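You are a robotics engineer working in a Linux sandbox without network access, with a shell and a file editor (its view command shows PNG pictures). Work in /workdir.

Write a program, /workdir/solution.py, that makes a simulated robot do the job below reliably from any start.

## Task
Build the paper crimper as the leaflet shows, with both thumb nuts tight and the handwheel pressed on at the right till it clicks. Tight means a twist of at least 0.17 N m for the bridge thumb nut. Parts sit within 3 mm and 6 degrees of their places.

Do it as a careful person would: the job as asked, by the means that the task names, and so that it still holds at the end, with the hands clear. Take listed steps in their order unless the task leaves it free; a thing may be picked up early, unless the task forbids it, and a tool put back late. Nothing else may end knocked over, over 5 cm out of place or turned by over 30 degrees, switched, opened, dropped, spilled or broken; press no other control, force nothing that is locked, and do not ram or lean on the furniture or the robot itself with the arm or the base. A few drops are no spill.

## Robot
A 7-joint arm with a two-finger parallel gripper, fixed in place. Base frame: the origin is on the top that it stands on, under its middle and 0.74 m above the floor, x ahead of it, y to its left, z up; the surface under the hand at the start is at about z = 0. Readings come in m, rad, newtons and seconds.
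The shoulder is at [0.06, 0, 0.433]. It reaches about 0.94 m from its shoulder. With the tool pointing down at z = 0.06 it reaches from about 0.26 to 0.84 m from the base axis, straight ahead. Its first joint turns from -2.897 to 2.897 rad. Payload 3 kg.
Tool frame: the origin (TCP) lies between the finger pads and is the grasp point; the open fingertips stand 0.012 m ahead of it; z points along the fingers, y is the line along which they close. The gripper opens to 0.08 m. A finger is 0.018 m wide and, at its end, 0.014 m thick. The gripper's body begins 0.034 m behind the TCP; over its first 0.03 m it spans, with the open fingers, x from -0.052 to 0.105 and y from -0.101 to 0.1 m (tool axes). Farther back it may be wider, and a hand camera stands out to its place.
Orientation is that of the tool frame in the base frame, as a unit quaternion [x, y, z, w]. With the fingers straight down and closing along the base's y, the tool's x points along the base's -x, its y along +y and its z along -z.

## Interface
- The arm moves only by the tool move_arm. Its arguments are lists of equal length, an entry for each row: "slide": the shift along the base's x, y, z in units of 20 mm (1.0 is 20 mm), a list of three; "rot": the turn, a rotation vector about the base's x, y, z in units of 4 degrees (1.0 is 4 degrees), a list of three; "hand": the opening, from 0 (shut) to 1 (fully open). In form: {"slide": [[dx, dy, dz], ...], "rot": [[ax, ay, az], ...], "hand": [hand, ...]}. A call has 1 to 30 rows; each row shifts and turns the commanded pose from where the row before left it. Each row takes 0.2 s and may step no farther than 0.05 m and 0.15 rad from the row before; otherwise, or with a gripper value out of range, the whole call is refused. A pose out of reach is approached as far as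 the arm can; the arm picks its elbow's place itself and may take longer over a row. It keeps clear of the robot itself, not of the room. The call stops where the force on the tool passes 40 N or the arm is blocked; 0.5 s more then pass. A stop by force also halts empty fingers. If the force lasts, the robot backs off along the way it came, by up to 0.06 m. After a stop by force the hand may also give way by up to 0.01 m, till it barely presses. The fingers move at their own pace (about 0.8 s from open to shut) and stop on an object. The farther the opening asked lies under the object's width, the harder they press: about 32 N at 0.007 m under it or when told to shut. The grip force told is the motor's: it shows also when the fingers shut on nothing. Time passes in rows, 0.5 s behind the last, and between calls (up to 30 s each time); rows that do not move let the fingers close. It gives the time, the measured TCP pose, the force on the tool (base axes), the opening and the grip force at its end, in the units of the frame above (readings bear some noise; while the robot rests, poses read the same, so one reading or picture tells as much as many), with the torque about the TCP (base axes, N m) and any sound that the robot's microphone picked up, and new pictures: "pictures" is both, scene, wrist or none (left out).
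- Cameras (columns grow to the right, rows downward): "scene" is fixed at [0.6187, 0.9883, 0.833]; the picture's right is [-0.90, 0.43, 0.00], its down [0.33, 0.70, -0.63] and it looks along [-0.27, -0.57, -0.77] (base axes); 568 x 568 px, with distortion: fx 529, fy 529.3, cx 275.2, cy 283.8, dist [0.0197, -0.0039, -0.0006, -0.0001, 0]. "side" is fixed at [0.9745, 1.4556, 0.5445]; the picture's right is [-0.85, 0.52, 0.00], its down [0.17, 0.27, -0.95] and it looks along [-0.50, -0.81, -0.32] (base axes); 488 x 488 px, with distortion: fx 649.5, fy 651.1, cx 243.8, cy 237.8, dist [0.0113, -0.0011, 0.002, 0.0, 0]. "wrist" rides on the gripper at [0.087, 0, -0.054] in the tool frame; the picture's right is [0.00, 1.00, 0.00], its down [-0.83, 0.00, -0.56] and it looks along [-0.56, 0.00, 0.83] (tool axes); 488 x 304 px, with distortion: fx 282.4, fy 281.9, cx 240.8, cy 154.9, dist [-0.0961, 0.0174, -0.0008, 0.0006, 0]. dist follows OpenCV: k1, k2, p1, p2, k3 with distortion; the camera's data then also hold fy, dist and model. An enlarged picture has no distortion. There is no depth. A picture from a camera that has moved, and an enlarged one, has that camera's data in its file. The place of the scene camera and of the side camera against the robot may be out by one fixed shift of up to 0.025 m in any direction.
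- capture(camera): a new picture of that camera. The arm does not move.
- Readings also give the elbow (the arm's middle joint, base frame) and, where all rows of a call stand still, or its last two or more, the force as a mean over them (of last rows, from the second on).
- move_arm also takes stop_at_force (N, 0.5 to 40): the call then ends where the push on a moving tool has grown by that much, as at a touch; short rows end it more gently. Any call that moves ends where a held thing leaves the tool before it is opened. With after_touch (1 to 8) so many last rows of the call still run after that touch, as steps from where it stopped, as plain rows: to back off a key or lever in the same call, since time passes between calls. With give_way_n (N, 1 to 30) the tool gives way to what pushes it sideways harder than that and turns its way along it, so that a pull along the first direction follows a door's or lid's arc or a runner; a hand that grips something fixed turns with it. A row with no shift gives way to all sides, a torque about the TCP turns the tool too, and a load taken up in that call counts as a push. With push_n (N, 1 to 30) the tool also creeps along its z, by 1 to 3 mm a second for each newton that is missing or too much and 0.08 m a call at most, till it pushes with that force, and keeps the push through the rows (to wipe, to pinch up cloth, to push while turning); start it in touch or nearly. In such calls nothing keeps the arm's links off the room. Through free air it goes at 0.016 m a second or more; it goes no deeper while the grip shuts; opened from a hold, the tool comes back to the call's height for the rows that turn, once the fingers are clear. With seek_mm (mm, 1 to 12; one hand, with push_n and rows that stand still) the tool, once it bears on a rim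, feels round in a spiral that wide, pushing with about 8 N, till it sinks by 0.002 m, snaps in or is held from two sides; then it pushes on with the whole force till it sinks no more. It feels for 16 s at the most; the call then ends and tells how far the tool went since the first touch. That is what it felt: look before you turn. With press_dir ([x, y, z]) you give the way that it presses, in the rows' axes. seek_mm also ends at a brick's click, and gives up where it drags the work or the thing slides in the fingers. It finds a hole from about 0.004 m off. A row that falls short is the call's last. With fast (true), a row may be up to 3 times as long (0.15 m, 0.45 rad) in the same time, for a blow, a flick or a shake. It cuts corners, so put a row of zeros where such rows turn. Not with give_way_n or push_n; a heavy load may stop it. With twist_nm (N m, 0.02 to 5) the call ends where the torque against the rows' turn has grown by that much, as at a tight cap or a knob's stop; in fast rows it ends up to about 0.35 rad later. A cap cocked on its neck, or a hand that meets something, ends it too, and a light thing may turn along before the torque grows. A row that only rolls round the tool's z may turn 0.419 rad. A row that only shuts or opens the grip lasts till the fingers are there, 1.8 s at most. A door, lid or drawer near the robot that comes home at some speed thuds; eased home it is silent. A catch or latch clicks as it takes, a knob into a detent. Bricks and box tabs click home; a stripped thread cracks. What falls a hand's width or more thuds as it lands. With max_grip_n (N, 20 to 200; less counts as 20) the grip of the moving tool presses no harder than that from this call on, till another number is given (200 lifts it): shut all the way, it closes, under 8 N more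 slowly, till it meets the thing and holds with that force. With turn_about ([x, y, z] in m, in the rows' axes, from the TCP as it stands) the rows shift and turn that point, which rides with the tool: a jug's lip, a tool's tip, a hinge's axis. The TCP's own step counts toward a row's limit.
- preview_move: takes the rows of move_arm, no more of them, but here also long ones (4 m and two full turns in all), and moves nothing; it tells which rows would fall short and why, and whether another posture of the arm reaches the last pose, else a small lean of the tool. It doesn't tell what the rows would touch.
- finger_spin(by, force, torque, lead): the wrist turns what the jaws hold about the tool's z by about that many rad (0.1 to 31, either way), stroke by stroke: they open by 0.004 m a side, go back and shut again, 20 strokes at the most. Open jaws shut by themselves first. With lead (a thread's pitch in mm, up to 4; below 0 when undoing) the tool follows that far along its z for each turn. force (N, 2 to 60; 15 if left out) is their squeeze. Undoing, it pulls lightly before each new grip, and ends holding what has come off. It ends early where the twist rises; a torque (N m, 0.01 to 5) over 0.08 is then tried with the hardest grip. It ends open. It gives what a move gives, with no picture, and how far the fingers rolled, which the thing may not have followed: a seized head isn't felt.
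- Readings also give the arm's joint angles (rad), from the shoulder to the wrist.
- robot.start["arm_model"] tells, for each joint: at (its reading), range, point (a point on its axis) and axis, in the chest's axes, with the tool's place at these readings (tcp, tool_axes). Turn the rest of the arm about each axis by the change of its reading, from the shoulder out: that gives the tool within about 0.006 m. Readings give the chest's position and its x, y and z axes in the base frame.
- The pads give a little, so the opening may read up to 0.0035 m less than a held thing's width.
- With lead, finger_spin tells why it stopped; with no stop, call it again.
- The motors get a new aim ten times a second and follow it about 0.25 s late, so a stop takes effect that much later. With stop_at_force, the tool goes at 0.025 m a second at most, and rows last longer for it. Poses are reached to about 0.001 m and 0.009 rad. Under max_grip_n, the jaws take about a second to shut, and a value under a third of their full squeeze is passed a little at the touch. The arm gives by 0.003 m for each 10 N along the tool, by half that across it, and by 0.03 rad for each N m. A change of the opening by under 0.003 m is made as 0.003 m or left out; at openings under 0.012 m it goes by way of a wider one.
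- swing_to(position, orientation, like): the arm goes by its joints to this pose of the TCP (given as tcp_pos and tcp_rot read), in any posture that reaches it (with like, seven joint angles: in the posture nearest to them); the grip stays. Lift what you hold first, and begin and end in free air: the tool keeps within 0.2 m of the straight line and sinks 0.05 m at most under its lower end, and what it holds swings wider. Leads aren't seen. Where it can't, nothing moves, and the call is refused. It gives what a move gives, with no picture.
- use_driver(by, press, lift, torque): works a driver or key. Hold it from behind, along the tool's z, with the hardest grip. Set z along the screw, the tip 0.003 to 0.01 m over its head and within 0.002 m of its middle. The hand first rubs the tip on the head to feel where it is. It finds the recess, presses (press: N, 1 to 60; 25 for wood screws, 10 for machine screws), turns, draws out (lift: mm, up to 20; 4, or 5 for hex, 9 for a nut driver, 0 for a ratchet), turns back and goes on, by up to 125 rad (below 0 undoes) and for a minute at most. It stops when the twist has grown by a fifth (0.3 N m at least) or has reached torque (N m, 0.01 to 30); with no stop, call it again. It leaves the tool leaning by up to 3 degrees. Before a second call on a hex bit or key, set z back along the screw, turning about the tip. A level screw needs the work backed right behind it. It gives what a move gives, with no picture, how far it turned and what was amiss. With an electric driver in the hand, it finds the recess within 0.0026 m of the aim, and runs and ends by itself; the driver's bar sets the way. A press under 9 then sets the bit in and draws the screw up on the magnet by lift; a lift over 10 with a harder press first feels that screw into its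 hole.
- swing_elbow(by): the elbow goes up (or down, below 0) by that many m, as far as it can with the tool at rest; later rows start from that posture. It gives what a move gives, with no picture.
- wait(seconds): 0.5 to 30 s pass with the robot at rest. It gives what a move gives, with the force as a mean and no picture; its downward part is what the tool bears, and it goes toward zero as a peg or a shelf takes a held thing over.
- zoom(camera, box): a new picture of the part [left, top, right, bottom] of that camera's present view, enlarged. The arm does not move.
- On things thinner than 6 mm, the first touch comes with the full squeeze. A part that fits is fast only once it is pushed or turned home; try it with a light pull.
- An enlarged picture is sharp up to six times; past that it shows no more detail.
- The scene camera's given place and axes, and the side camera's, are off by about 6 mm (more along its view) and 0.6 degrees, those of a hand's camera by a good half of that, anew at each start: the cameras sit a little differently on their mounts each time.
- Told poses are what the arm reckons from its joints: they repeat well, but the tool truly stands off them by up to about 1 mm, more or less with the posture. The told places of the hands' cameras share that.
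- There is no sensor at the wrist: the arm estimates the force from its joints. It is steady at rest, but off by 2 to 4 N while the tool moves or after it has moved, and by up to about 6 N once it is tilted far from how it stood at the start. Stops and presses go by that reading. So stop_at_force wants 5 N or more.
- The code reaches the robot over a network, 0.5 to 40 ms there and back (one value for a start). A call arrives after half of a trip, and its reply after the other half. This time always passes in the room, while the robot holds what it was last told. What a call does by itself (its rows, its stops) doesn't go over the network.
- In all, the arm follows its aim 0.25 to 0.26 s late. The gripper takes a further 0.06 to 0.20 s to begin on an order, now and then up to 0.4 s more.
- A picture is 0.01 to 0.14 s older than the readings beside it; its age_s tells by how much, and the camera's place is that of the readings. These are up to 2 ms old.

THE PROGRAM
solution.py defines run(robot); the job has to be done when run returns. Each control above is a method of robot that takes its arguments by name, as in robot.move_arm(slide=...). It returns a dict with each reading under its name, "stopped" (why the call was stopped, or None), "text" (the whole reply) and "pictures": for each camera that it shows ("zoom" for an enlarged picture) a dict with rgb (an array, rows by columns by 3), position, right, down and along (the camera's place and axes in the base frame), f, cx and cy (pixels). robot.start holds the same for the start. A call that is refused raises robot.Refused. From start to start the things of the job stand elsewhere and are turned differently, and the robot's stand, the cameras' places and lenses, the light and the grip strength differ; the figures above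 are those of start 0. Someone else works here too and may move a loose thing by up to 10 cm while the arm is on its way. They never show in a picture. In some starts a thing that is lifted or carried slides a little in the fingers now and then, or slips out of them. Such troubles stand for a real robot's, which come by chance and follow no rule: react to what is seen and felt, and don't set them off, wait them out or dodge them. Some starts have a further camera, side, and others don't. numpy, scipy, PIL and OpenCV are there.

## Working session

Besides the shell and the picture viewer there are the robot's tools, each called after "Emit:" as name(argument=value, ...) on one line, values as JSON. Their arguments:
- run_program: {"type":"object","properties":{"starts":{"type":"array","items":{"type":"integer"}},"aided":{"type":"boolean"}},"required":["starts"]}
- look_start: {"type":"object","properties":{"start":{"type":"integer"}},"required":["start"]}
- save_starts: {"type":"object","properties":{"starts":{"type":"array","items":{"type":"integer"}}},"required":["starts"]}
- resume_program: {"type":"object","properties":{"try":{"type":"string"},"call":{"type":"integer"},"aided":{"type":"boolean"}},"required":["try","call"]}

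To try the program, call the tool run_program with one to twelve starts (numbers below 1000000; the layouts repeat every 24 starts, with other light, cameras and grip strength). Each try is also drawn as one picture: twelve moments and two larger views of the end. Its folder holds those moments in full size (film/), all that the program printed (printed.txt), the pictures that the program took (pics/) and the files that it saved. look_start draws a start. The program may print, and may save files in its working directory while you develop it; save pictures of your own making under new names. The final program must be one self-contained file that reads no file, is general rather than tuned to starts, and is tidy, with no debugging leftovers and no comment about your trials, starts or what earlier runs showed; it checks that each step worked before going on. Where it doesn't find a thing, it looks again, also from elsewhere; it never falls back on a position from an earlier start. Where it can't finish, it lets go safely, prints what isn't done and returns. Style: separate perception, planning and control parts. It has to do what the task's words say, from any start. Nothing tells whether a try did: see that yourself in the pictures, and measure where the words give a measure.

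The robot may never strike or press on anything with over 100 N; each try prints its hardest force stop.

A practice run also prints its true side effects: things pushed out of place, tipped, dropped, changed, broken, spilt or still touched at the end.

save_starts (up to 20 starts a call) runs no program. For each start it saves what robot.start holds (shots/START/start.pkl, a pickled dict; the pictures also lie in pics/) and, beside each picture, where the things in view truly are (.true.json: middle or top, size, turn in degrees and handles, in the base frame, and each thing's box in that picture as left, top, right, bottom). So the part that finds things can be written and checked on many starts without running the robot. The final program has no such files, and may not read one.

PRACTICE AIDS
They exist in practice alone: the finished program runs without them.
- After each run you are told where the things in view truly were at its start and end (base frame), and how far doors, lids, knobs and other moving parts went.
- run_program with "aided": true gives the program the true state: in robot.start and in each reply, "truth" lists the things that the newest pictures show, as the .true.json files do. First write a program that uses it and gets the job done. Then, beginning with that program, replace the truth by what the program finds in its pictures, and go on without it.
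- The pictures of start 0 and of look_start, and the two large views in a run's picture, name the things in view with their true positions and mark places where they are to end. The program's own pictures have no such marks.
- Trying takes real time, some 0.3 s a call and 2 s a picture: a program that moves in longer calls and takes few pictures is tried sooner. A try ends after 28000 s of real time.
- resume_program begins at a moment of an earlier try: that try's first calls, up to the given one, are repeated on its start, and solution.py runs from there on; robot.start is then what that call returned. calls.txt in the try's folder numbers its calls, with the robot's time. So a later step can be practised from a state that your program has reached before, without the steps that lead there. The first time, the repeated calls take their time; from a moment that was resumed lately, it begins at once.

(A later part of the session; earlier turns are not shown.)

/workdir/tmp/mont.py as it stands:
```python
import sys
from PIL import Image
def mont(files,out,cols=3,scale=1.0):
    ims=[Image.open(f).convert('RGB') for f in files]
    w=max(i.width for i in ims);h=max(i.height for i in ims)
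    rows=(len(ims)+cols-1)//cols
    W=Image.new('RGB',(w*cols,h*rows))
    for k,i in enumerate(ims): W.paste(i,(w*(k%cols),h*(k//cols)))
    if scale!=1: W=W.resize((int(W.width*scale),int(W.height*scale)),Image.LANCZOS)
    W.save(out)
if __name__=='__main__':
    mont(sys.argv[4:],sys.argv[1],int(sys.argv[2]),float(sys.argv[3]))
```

```bash
cd /workdir; cat > solution.py <<'E'
import numpy as np
def show(r, tag):
    keep = [l for l in r["text"].split('\n') if not l.startswith(('joint', 'elbow', 'chest', 'mean'))]
    print('--', tag, ' | '.join(keep))
def truth(robot):
    r = robot.capture(camera="scene")
    print([(t['centre'], t.get('yaw'), t.get('tilt')) for t in r["truth"] if 'nut' in t['name']])
def run(robot):
    show(robot.start, 'start'); truth(robot)
    for k in range(4):
        r = robot.finger_spin(by=6.0, force=60, torque=0.3, lead=1.0)
        show(r, k); truth(robot)
E
sed -n 185,215p src/b_models.py; grep -n "NUT" src/b_models.py
```

```text
ROLLER_Y = 17.5       # mm from the frame's middle to the line of the rollers
POST_X = 51.0
STUD_Y = 19.0
SOCKET_Y = -32.5
THREAD_PITCH = 1.0 * MM
FRAME_FLOOR = 16.1 * MM
MAT_TOP = 6 * MM
MAT_HALF = np.array([0.38, 0.16])
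HALF_TURN = turned(UP, 180)


def fork(x0, x1, half, floor, mouth, top, flare, y=0.0):
    """The two prongs beside a slot that takes a roller's shaft."""
    outline = [(5.3, floor), (half, floor), (half, top), (flare, top), (5.3, mouth)]
    return [prism_x(x0, x1, [(y + side * d, z) for d, z in outline]) for side in SIDES]


def frame_kind():
    y, k = ROLLER_Y, SOCKET_Y
    solids = [cushion(75, 67.5, 2.4, 16.1, 3.8), cuboid(-20, 20, k - 13, k + 13, 16.1, 43.8)]
    spans = [(-75, 75, -67.5, 67.5, 0, 16.1), (-20, 20, k - 13, k + 13, 16, 59.6)]
    for s in SIDES:
        solids.append(cuboid(s * 43.1, s * 58.8, y - 25.9, y + 25.9, 16.1, 44.7))
        solids += fork(s * 43.1, s * 58.8, 25.9, 44.7, 52.6, 55.4, 7.7, y)
        spans.append((s * 43.1, s * 58.8, y - 26, y + 26, 16, 55.4))
        for t in SIDES:
            solids.append(stack(*[(z, s * (46.5 + dx), s * (55.4 - dx), y + t * inner, y + t * 25.9)
                                  for z, dx, inner in [(55.4, 0, 10.3), (97.9, 0, 10.3),
                                                       (100, 1.05, 12.2)]]))
295:NUT = nut_kind()
298:PART_KINDS = [BRIDGE, DRIVE_ROLLER, TOP_ROLLER, FEED_PLATE, WHEEL, NUT, BEARING, PRESSURE]
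387:    *[Step(NUT, at_mm(s * POST_X, ROLLER_Y + s * STUD_Y, 107), from_above(32, 13), 6)
```

Emit:
resume_program(try="082_start66", call=567, aided=true)

```text
start 66: the program ran to its end; ended at 1375 s after 9 calls; force stops 0; side effects: none; picture: runs/084_start66/film.png
truly, at the start (base frame, m): paper crimper frame middle [0.603, 0.122, 0.064], turned -45.0 degrees; silver drive roller middle [0.606, 0.342, 0.024], turned -57.0 degrees; gold top roller middle [0.287, 0.027, 0.024], turned -49.0 degrees; white bearing block middle [0.453, 0.082, 0.02], turned -108.0 degrees; black pressure block middle [0.456, 0.013, 0.014], turned 67.0 degrees; white bearing block middle [0.739, 0.21, 0.02], turned 163.0 degrees; black pressure block middle [0.821, 0.322, 0.014], turned -89.0 degrees; silver bridge middle [0.435, -0.094, 0.017], turned 45.0 degrees; black feed plate middle [0.484, 0.276, 0.019], turned 35.0 degrees; bridge thumb nut middle [0.264, 0.066, 0.012], turned -38.0 degrees; bridge thumb nut middle [0.708, 0.246, 0.012], turned 17.0 degrees; black handwheel middle [0.774, 0.24, 0.034], turned -134.0 degrees
truly, at the end (base frame, m): paper crimper frame middle [0.603, 0.122, 0.064], turned -45.0 degrees; silver drive roller middle [0.62, 0.129, 0.056], turned 45.0 degrees; gold top roller middle [0.615, 0.135, 0.084], turned 45.0 degrees; white bearing block middle [0.579, 0.171, 0.076], turned -45.0 degrees; black pressure block middle [0.579, 0.17, 0.098], turned 135.0 degrees; white bearing block middle [0.651, 0.098, 0.076], turned 134.0 degrees; black pressure block middle [0.651, 0.098, 0.098], turned 135.0 degrees; silver bridge middle [0.615, 0.134, 0.11], turned 135.0 degrees; black feed plate middle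 [0.484, 0.276, 0.019], turned 35.0 degrees; bridge thumb nut middle [0.566, 0.157, 0.119], turned -59.0 degrees; bridge thumb nut middle [0.665, 0.112, 0.119], turned 84.0 degrees; black handwheel middle [0.492, -0.04, 0.018], turned -12.0 degrees; blue project board middle [0.521, 0.103, 0.011], turned 45.0 degrees; paper crimper leaflet middle [0.344, 0.383, 0.133], turned 48.0 degrees
-- start time_s: 1264.7 | tcp_pos: [0.5655, 0.1579, 0.1291] | tcp_rot: [0.992, -0.129, 0.002, 0.0] | ft_force: [-0.3, 1.3, 1.0] | ft_torque: [0.01, -0.12, 0.16] | gripper_width: 0.0347 | grasp_force: 0.0
[([0.565, 0.158, 0.119], -126.0, 180), ([0.665, 0.112, 0.119], 84.0, 0)]
-- 0 time_s: 1285.3 | tcp_pos: [0.5656, 0.1577, 0.129] | tcp_rot: [-0.009, 1.0, 0.0, 0.003] | ft_force: [-0.2, 0.8, 0.8] | ft_torque: [0.02, -0.12, 0.03] | gripper_width: 0.0375 | grasp_force: 0.1 | fingers rolled: 6.004 | strokes: 3
[([0.565, 0.157, 0.119], -109.0, 180), ([0.665, 0.112, 0.119], 84.0, 0)]
-- 1 time_s: 1315.1 | tcp_pos: [0.5654, 0.1571, 0.1294] | tcp_rot: [-0.15, 0.989, -0.001, 0.001] | ft_force: [-0.4, 0.7, 1.6] | ft_torque: [0.13, 0.01, 0.15] | gripper_width: 0.0375 | grasp_force: 0.0 | fingers rolled: 6.004 | strokes: 4
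[([0.566, 0.157, 0.119], -91.0, 180), ([0.665, 0.112, 0.119], 84.0, 0)]
-- 2 time_s: 1345.0 | tcp_pos: [0.5655, 0.1574, 0.1296] | tcp_rot: [-0.281, 0.96, -0.002, 0.007] | ft_force: [0.5, 1.3, 0.4] | ft_torque: [0.11, 0.15, 0.11] | gripper_width: 0.0366 | grasp_force: 0.1 | fingers rolled: 6.004 | strokes: 4
[([0.565, 0.157, 0.119], -77.0, 180), ([0.665, 0.112, 0.119], 84.0, 0)]
-- 3 time_s: 1375.2 | tcp_pos: [0.5658, 0.1567, 0.1299] | tcp_rot: [-0.411, 0.912, -0.005, 0.006] | ft_force: [0.5, 0.2, 0.1] | ft_torque: [0.13, 0.05, 0.0] | gripper_width: 0.0375 | grasp_force: 0.0 | fingers rolled: 6.004 | strokes: 4
[([0.566, 0.157, 0.119], -59.0, 180), ([0.665, 0.112, 0.119], 84.0, 0)]
```

```bash
cd /workdir; cp bak/solution_final2.py solution.py; sed -n 1,183p src/b_models.py; sed -n 255,403p src/b_models.py
```

```text
# ================================================================================================
# Models: the things as unions of convex solids, each given by its corners in mm
# ================================================================================================

def stack(*levels):
    """A solid through level rectangles (z, x0, x1, y0, y1)."""
    return np.array([(x, y, z) for z, x0, x1, y0, y1 in levels
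                     for x in (x0, x1) for y in (y0, y1)], float)


def cuboid(x0, x1, y0, y1, z0, z1):
    return stack((z0, x0, x1, y0, y1), (z1, x0, x1, y0, y1))


def prism_x(x0, x1, outline):
    return np.array([(x, y, z) for x in (x0, x1) for y, z in outline], float)


def prism_y(y0, y1, outline):
    return np.array([(x, y, z) for y in (y0, y1) for x, z in outline], float)


def lathe(profile, at=(0, 0, 0), along_x=False, count=24):
    """A solid of revolution through (height, radius) pairs."""
    angles = np.arange(count) * 2 * np.pi / count
    circle = np.column_stack([np.cos(angles), np.sin(angles)]) * 2 / (1 + np.cos(np.pi / count))
    corners = np.concatenate([np.column_stack([radius * circle, np.full(count, height)])
                              for height, radius in profile])
    return np.roll(corners, int(along_x), axis=1) + at


def rounded(half_x, half_y, radius, z):
    """A level rectangle with round corners."""
    angles = np.radians(np.arange(0, 91, 22.5))
    corner = np.column_stack([half_x - radius * (1 - np.cos(angles)),
                              half_y - radius * (1 - np.sin(angles)), np.full(len(angles), z)])
    return np.concatenate([corner * (sx, sy, 1) for sx in SIDES for sy in SIDES])


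def cushion(half_x, half_y, z0, z1, radius):
    """A slab with all its edges rounded."""
    angles = np.radians(np.arange(0, 91, 22.5))
    insets = zip(radius * (1 - np.cos(angles)), radius * (1 - np.sin(angles)))
    return np.concatenate([rounded(half_x - inset, half_y - inset, radius - inset + 0.01, z)
                           for inset, drop in insets for z in (z0 + drop, z1 - drop)])


class Body:
    """A union of convex solids that can hide points from a camera."""

    def __init__(self, solids):
        self.hulls = [ConvexHull(solid * MM) for solid in solids]
        self.corners = np.concatenate([hull.points for hull in self.hulls])
        self.faces = [hull.equations[np.unique(hull.equations.round(5) + 0.0, axis=0,
                                               return_index=True)[1]] for hull in self.hulls]
        self.planes = np.concatenate(self.faces)
        self.firsts = np.cumsum([0] + [len(faces) for faces in self.faces[:-1]])
        self.middle = (self.corners.min(0) + self.corners.max(0)) / 2
        self.radius = np.linalg.norm(self.corners - self.middle, axis=1).max()

    def hides(self, points, eye):
        heights = points @ self.planes[:, :3].T + self.planes[:, 3] + 2e-5
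        slopes = unit(eye - points) @ self.planes[:, :3].T
        slopes[np.abs(slopes) < 1e-9] = 1e-9
        crossings = -heights / slopes
        enters = np.maximum.reduceat(np.where(slopes < 0, crossings, -9), self.firsts, axis=1)
        leaves = np.minimum.reduceat(np.where(slopes > 0, crossings, 9), self.firsts, axis=1)
        reach = np.linalg.norm(eye - points, axis=1, keepdims=True)
        return ((leaves > enters) & (leaves > 2e-4) & (enters < reach)).any(1)

    def within(self, points):
        """For each point and each solid, whether the point lies inside."""
        return np.stack([(points @ faces[:, :3].T + faces[:, 3]).max(1) < 0
                         for faces in self.faces], axis=1)


class Shape(Body):
    """A body with sample points on its edges and on marks (outlines drawn on its faces)."""

    def __init__(self, solids, marks=(), spacing=1.0):
        super().__init__(solids)
        edges = np.array([*self._creases(), *self._outlines(marks)])
        starts, spans = edges[:, :3], edges[:, 3:6] - edges[:, :3]
        lengths = np.linalg.norm(spans, axis=1) / (spacing * MM)
        sums = np.concatenate([[0], np.cumsum(lengths)])
        stations = np.arange(0.5, sums[-1])
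        edge = np.searchsorted(sums, stations) - 1
        points = starts[edge] + spans[edge] * ((stations - sums[edge]) / lengths[edge])[:, None]
        tangents, owners = unit(spans[edge]), edges[edge, 13].astype(int)
        normals = edges[edge, 6:12].reshape(-1, 2, 3)
        keep = (owners < 0) | self._outer(points, tangents, normals[:, 0], owners)
        self.points, self.tangents, self.normals = points[keep], tangents[keep], normals[keep]
        self.smooth, self.drawn = edges[edge, 12][keep] > 0, owners[keep] < 0
        lattice = grid(*np.linspace(self.corners.min(0), self.corners.max(0), 12).T[:, 1:-1])
        inner = lattice[self.within(lattice).any(1)]
        self.filling = inner[np.linspace(0, len(inner) - 1, 37).astype(int)]

    def _creases(self):
        for owner, hull in enumerate(self.hulls):
            normals = hull.equations[:, :3]
            for face, (corners, neighbours) in enumerate(zip(hull.simplices, hull.neighbors)):
                for opposite, other in enumerate(neighbours):
                    bend = normals[face] @ normals[other]
                    if other > face and bend < 0.99999:
                        start, end = hull.points[np.delete(corners, opposite)]
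                        smooth = bend > 0.91 and len(hull.points) > 20
                        yield *start, *end, *normals[face], *normals[other], smooth, owner

    @staticmethod
    def _outlines(marks):
        for mark in marks:
            for start, end in zip(mark * MM, np.roll(mark, 1, axis=0) * MM):
                yield *start, *end, *UP, *UP, False, -1

    def _outer(self, points, tangents, normals, owners):
        """Which samples lie on an edge of the union, rather than on a seam between solids."""
        across = np.cross(tangents, normals)
        around = np.array([self.within(points + 1e-4 * (np.cos(a) * normals + np.sin(a) * across))
                           for a in (np.arange(16) + 0.5) * np.pi / 8])
        filled = around.any(2).mean(0)
        own = around[:, np.arange(len(owners)), owners].mean(0)
        return (filled == own) | (filled < 0.45) | ((filled > 0.6) & (filled < 0.9))

    def visible(self, eye):
        """The samples that show as edges from this place."""
        facing = np.einsum("ni,nki->nk", eye - self.points, self.normals)
        showing = np.where(self.smooth, facing.prod(1) < 0, (facing > 0).any(1) | self.drawn)
        index = np.flatnonzero(showing)
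        return index[~self.hides(self.points[index], eye)]


@dataclass(eq=False)
class Kind:
    """A sort of thing: how it looks, lies and is gripped."""
    name: str
    colour: str
    shape: Shape
    boxes: Boxes
    rests: list                                   # its own directions that can point up
    twins: list = field(default_factory=list)     # turns that leave it looking the same
    spindle: np.ndarray = None                    # its axis, where it is round
    stand: float = 0.0                            # the height of its stand on the mat
    widths: dict = field(default_factory=dict)    # mm across, by the axis that the jaws close along
    waist: tuple = (0, 0, 0)                      # mm, where it is best gripped

    def depth(self, up):
        """How far it reaches below its origin with this direction of its own pointing up."""
        return -(self.shape.corners @ up).min()

    def foot(self, placing):
        """The height of its lowest point."""
        return placing[2, 3] - self.depth(placing[2, :3])

    def alike(self, placing):
        return [placing] + [placing @ twin for twin in self.twins]

    def nearest(self, placing, reference):
        """Of the poses in which it looks as in this one, the one turned least from a reference."""
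        twins = self.alike(placing)
        if self.spindle is not None:
            turns = [difference(twin, reference)[3:] @ twin[:3, :3] for twin in twins]
            twins = [twin @ pose(turn=self.spindle * (turn @ self.spindle))
                     for twin, turn in zip(twins, turns)]
        return min(twins, key=lambda twin: apart(twin, reference)[1])

    def tilt(self, placing):
        """By how many degrees it is tilted from the way that it stands in the crimper."""
        if self.spindle is not None:
            rise = np.clip(placing[2, :3] @ self.spindle, -1, 1)
            return abs(np.degrees(np.arcsin(rise)) - 90 * self.spindle[2])
        cosine = max(twin[2, 2] for twin in self.alike(placing))
        return np.degrees(np.arccos(np.clip(cosine, -1, 1)))

    def mismatch(self, first, second):
        """By how many m and degrees two poses of it differ, as far as that shows."""
        distance = np.linalg.norm(carry(first - second, self.shape.middle))
        turns = [first[:3, :3].T @ other[:3, :3] for other in self.alike(second)]
        cosine = max((np.trace(turn) - 1) / 2 if self.spindle is None
                     else self.spindle @ turn @ self.spindle for turn in turns)
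        return distance, np.degrees(np.arccos(np.clip(cosine, -1, 1)))

    def matches(self, first, second):
        distance, angle = self.mismatch(first, second)
    holes = [lathe([(z, 3)], (s * POST_X, s * STUD_Y, 0)) for s in SIDES for z in (0, 7)]
    return Kind("silver bridge", "bright", Shape([plate], holes, spacing=1.2),
                Boxes.of((-66, 66, -27, 27, 0, 7)), [UP, -UP], [HALF_TURN], stand=7.5 * MM,
                widths={1: 54}, waist=(0, 0, 3.5))


def nut_kind():
    solids = [lathe([(2.4, 11.95), (12, 11.55)]), lathe([(0, 7), (2.4, 7)])]
    shape = Shape(solids, [lathe([(z, 3.2)]) for z in (0, 12)], spacing=0.7)
    return Kind("thumb nut", "gold", shape, Boxes.of((-12, 12, -12, 12, 0, 12)), [UP, AXIS_X, -UP],
                [], UP, widths={1: 24.5}, waist=(0, 0, 7))


def feed_kind():
    solids = [cuboid(-28, 28, -30, 30, 15.5, 19.3), cuboid(-12, 12, -5, 5, 0, 15.5)]
    solids += [cuboid(25 * s, 28 * s, -30, 30, 19.3, 25) for s in SIDES]
    boxes = Boxes.of((-28, 28, -30, 30, 15.5, 25), (-12, 12, -5, 5, 0, 15.5))
    lines = [stack((19.3, x - 0.3, x + 0.3, -27.5, 27.5))[[0, 1, 3, 2]] for x in (-19.05, 0, 19.05)]
    tipped = unit(np.array([0, 15.5, 25]))
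    return Kind("feed plate", "black", Shape(solids, lines, 1.2), boxes, [UP, tipped, -UP],
                [HALF_TURN], widths={0: 56, 1: 60}, waist=(0, 0, 20))


def wheel_kind():
    disc = lathe([(-4, 23), (-2, 24.7), (10, 24.7), (12, 23)], along_x=True)
    hub = lathe([(-12, 10), (-4, 10)], along_x=True)
    shape = Shape([disc, hub], [lathe([(-12, 4.2)], along_x=True)])
    boxes = Boxes.of((-4, 12, -25, 25, -25, 25), (-12, -4, -10, 10, -10, 10))
    return Kind("handwheel", "black", shape, boxes, [UP, -AXIS_X, AXIS_X], [], AXIS_X, 3 * MM,
                {1: 50}, (4, 0, 0))


FRAME = frame_kind()
DRIVE_ROLLER = roller_kind("silver drive roller", "bright",
                           [[(41.8, 4.95), (66, 4.95)], [(66, 4), (75, 4), (78, 3)]], [])
TOP_ROLLER = roller_kind("gold top roller", "gold", [[(41.8, 4.95), (61.4, 4.95), (62, 4.4)]],
                         [HALF_TURN])
BEARING = bearing_kind()
PRESSURE = pressure_kind()
BRIDGE = bridge_kind()
NUT = nut_kind()
FEED_PLATE = feed_kind()
WHEEL = wheel_kind()
PART_KINDS = [BRIDGE, DRIVE_ROLLER, TOP_ROLLER, FEED_PLATE, WHEEL, NUT, BEARING, PRESSURE]

# The mat, with the rails and stands that are fixed on it, the leaflet on its +y side, and the tub
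# and two walls around it.
MAT_SPAN = (-380, 380, -160, 160, 0, 6)
MAT = Kind("mat", "blue", Shape([cuboid(*MAT_SPAN)], spacing=8), Boxes.of(MAT_SPAN), [UP])
RAIL_SPANS = [(150, 188, y - 2.5, y + 2.5, 6, 22) for y in (-88, -66)]
STAND_BOXES = Boxes.of(*RAIL_SPANS).grown(2 * MM) + Boxes.of(
    (190, 250, 98, 122, 6, 15), (-250, -190, 98, 122, 6, 15), (-240, -160, -100, -60, 6, 15),
    (272, 288, -96.5, -63.5, 6, 14))
RAIL_BODY = Body([cuboid(*span) for span in RAIL_SPANS])
SURROUNDINGS = Boxes.of((465, 800, 80, 500, 0, 200), (-1200, -665, -1500, 1500, 0, 1500),
                        (-1200, 1500, 560, 1200, 0, 1500))
LEAFLET_STRIP = Boxes.of((-320, 320, 210, 560, 0, 270))     # kept clear of while it isn't found

# The leaflet leans back from its lower edge. It is found by the red patches of its drawings,
# and measured by the lines that are ruled between them.
LEAFLET_FACE = at_mm(0, -95, 2) @ turned(AXIS_X, 60)
LEAFLET_PATCHES = MM * np.array([
    (-150, 207), (-46, 203), (55, 201), (156, 201), (-148, 112), (-47, 111), (54, 111),
    (150, 104), (-186, 22), (-19, 30), (96, 25), (148, 25)])
LEAFLET_LINES = MM * np.concatenate([grid(spread(200, 8), (8, 95.5, 183, 270.5), [0]),
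                                     grid(spread(202, 101), range(100, 270, 5), [0]),
                                     grid((-202, -101, 50.5, 202), range(12, 92, 5), [0])])
LEAFLET = Kind("leaflet", "bright",
               Shape([prism_x(-210, 210, [(-96, 0), (58, 265), (97, 0)])], spacing=9),
               Boxes.of((-210, 210, 0, 305, -60, 0)).placed(LEAFLET_FACE)
               + Boxes.of((-210, 210, 55, 97, 0, 265)), [UP])

# The robot's own plinth, column and post, in the base frame.
PLINTH_SPANS = [(-150, 150, -125, 215, 68, 102), (-100, 125, -75, 75, 0, 330),
                (-210, -100, 120, 220, 100, 1200)]
PLINTH_BOXES = Boxes.of(*PLINTH_SPANS)
PLINTH_BODY = Body([cuboid(*span) for span in PLINTH_SPANS])

# The hand, in the tool frame. A finger is given as it stands with the jaws shut.
FULL_OPENING = 0.08
PLAY = 10 * MM        # how much wider than a thing the jaws open
POINTING_DOWN = turned(AXIS_Y, 180)
FINGERTIP = 12 * MM
PAD_HALF = 9 * MM
FINGER_BODY = Body([stack((11, -9.5, 9.5, 0.1, 14.5), (-8, -10, 10, 0.1, 16),
                          (-24, -12, 12, 0.1, 27), (-36, -12, 12, 0.1, 27))])
FINGER_BOXES = Boxes.of((-9, 9, 0, 14, -8, 12), (-10, 10, 0, 21, -18, -8),
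                        (-10.5, 10.5, 0, 26, -34, -18))
CAMERA_BOXES = (
    Boxes.of((-28, 28, -6, 6, -6, 6)).placed(at_mm(56, 0, -83.5) @ turned(AXIS_Y, -25.6))
    + Boxes.of((-14, 14, -14, 14, -14, 14)).placed(at_mm(94, 0, -66) @ turned(AXIS_Y, -34)))
PALM_BOXES = Boxes.of((-22, 22, -102, 102, -52, -34), (-27, 27, -102, 102, -78, -52),
                      (-32, 32, -102, 102, -105, -78), (-52, -20, -17, 17, -88, -48),
                      (-44, 44, -48, 96, -210, -105), (-52, 52, -52, 52, -290, -170)) + CAMERA_BOXES


def finger_poses(opening):
    return [side @ pose((0, opening / 2, 0)) for side in (np.eye(4), HALF_TURN)]


def hand_boxes(opening):
    first, second = finger_poses(opening)
    return PALM_BOXES + FINGER_BOXES.placed(first) + FINGER_BOXES.placed(second)


@dataclass(eq=False)
class Step:
    """One picture of the leaflet: a part, its seat in the frame and its way there."""
    kind: Kind
    seat: np.ndarray
    way: list                 # mm from the seat, in the frame's axes: where the part halts
    short: float = 0.3        # mm short of the seat at which the part is set in

    @property
    def outward(self):
        return unit(self.way[-1])

    def stations(self, seat):
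        """The poses on the way, then the one in which the part is set in."""
        return [at_mm(*offset) @ seat for offset in (*self.way, self.outward * self.short)]


def from_above(*heights):
    return np.outer(heights, UP)


STEPS = [
    Step(DRIVE_ROLLER, at_mm(0, ROLLER_Y, 49.65), from_above(85, 23)),
    *[Step(BEARING, at_mm(s * POST_X, ROLLER_Y, 55.4), from_above(75, 49), 1.5) for s in SIDES],
    Step(TOP_ROLLER, at_mm(0, ROLLER_Y, 77.7), from_above(58, 23)),
    *[Step(PRESSURE, at_mm(s * POST_X, ROLLER_Y, 83.4), from_above(46, 21), 2.5) for s in SIDES],
    Step(BRIDGE, at_mm(0, ROLLER_Y, 100), from_above(38, 20)),
    *[Step(NUT, at_mm(s * POST_X, ROLLER_Y + s * STUD_Y, 107), from_above(32, 13), 6)
      for s in SIDES],
    Step(FEED_PLATE, at_mm(0, SOCKET_Y, 43.9), np.array([(0, -12, 62), (0, -12, 22), (0, 0, 22)])),
    Step(WHEEL, at_mm(78, ROLLER_Y, 49.65), np.array([(30, 0, 100), (30, 0, 0), (17, 0, 0)]), 0),
]


@cache
def assembly(count):
    """The frame with the parts of the first steps in it, as one kind of thing."""
    solids, boxes = [hull.points / MM for hull in FRAME.shape.hulls], FRAME.boxes
    for step in STEPS[:count]:
        solids += [carry(step.seat, hull.points) / MM for hull in step.kind.shape.hulls]
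        boxes += step.kind.boxes.placed(step.seat)
    return replace(FRAME, shape=Shape(solids, spacing=2.5), boxes=boxes)
```

```bash
cd /workdir; ls runs/082_start66/pics | grep png | tr '\n' ' ' | tail -c 1500; P=runs/082_start66/pics; python tmp/mont.py tmp/m.png 4 0.7 $P/551_zoom.png $P/556_zoom.png $P/563_zoom.png $P/567_zoom.png $P/574_zoom.png $P/580_zoom.png $P/585_zoom.png $P/595_zoom.png $P/596_zoom.png $P/598_zoom.png $P/599_zoom.png $P/606_zoom.png
```

```text
09_zoom.png 210_zoom.png 211_zoom.png 215_zoom.png 220_zoom.png 231_zoom.png 232_zoom.png 234_zoom.png 235_zoom.png 240_zoom.png 243_zoom.png 249_zoom.png 259_zoom.png 260_zoom.png 262_zoom.png 263_zoom.png 269_zoom.png 273_zoom.png 277_zoom.png 288_zoom.png 289_zoom.png 291_zoom.png 292_zoom.png 298_zoom.png 302_zoom.png 307_zoom.png 313_zoom.png 320_zoom.png 324_scene.png 325_zoom.png 326_zoom.png 327_zoom.png 328_zoom.png 329_zoom.png 332_zoom.png 337_zoom.png 347_zoom.png 348_zoom.png 350_zoom.png 351_zoom.png 359_zoom.png 378_zoom.png 382_zoom.png 387_zoom.png 392_zoom.png 400_zoom.png 404_zoom.png 411_zoom.png 416_zoom.png 423_zoom.png 427_zoom.png 435_zoom.png 440_zoom.png 445_zoom.png 450_zoom.png 461_scene.png 462_zoom.png 463_zoom.png 464_zoom.png 465_zoom.png 466_zoom.png 468_zoom.png 470_zoom.png 472_wrist.png 474_wrist.png 476_zoom.png 480_zoom.png 486_zoom.png 493_zoom.png 495_zoom.png 498_zoom.png 502_zoom.png 508_scene.png 509_zoom.png 510_zoom.png 511_zoom.png 512_zoom.png 513_zoom.png 516_zoom.png 521_zoom.png 531_zoom.png 532_zoom.png 533_zoom.png 537_zoom.png 543_scene.png 544_zoom.png 545_zoom.png 546_zoom.png 547_zoom.png 548_zoom.png 551_zoom.png 556_zoom.png 563_zoom.png 567_zoom.png 574_zoom.png 580_zoom.png 585_zoom.png 595_zoom.png 596_zoom.png 598_zoom.png 599_zoom.png 606_zoom.png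 624_zoom.png 643_zoom.png 644_zoom.png 647_zoom.png 661_zoom.png 677_zoom.png 691_zoom.png 707_zoom.png 708_zoom.png 711_zoom.png 728_zoom.png 729_zoom.png 732_zoom.png 
```

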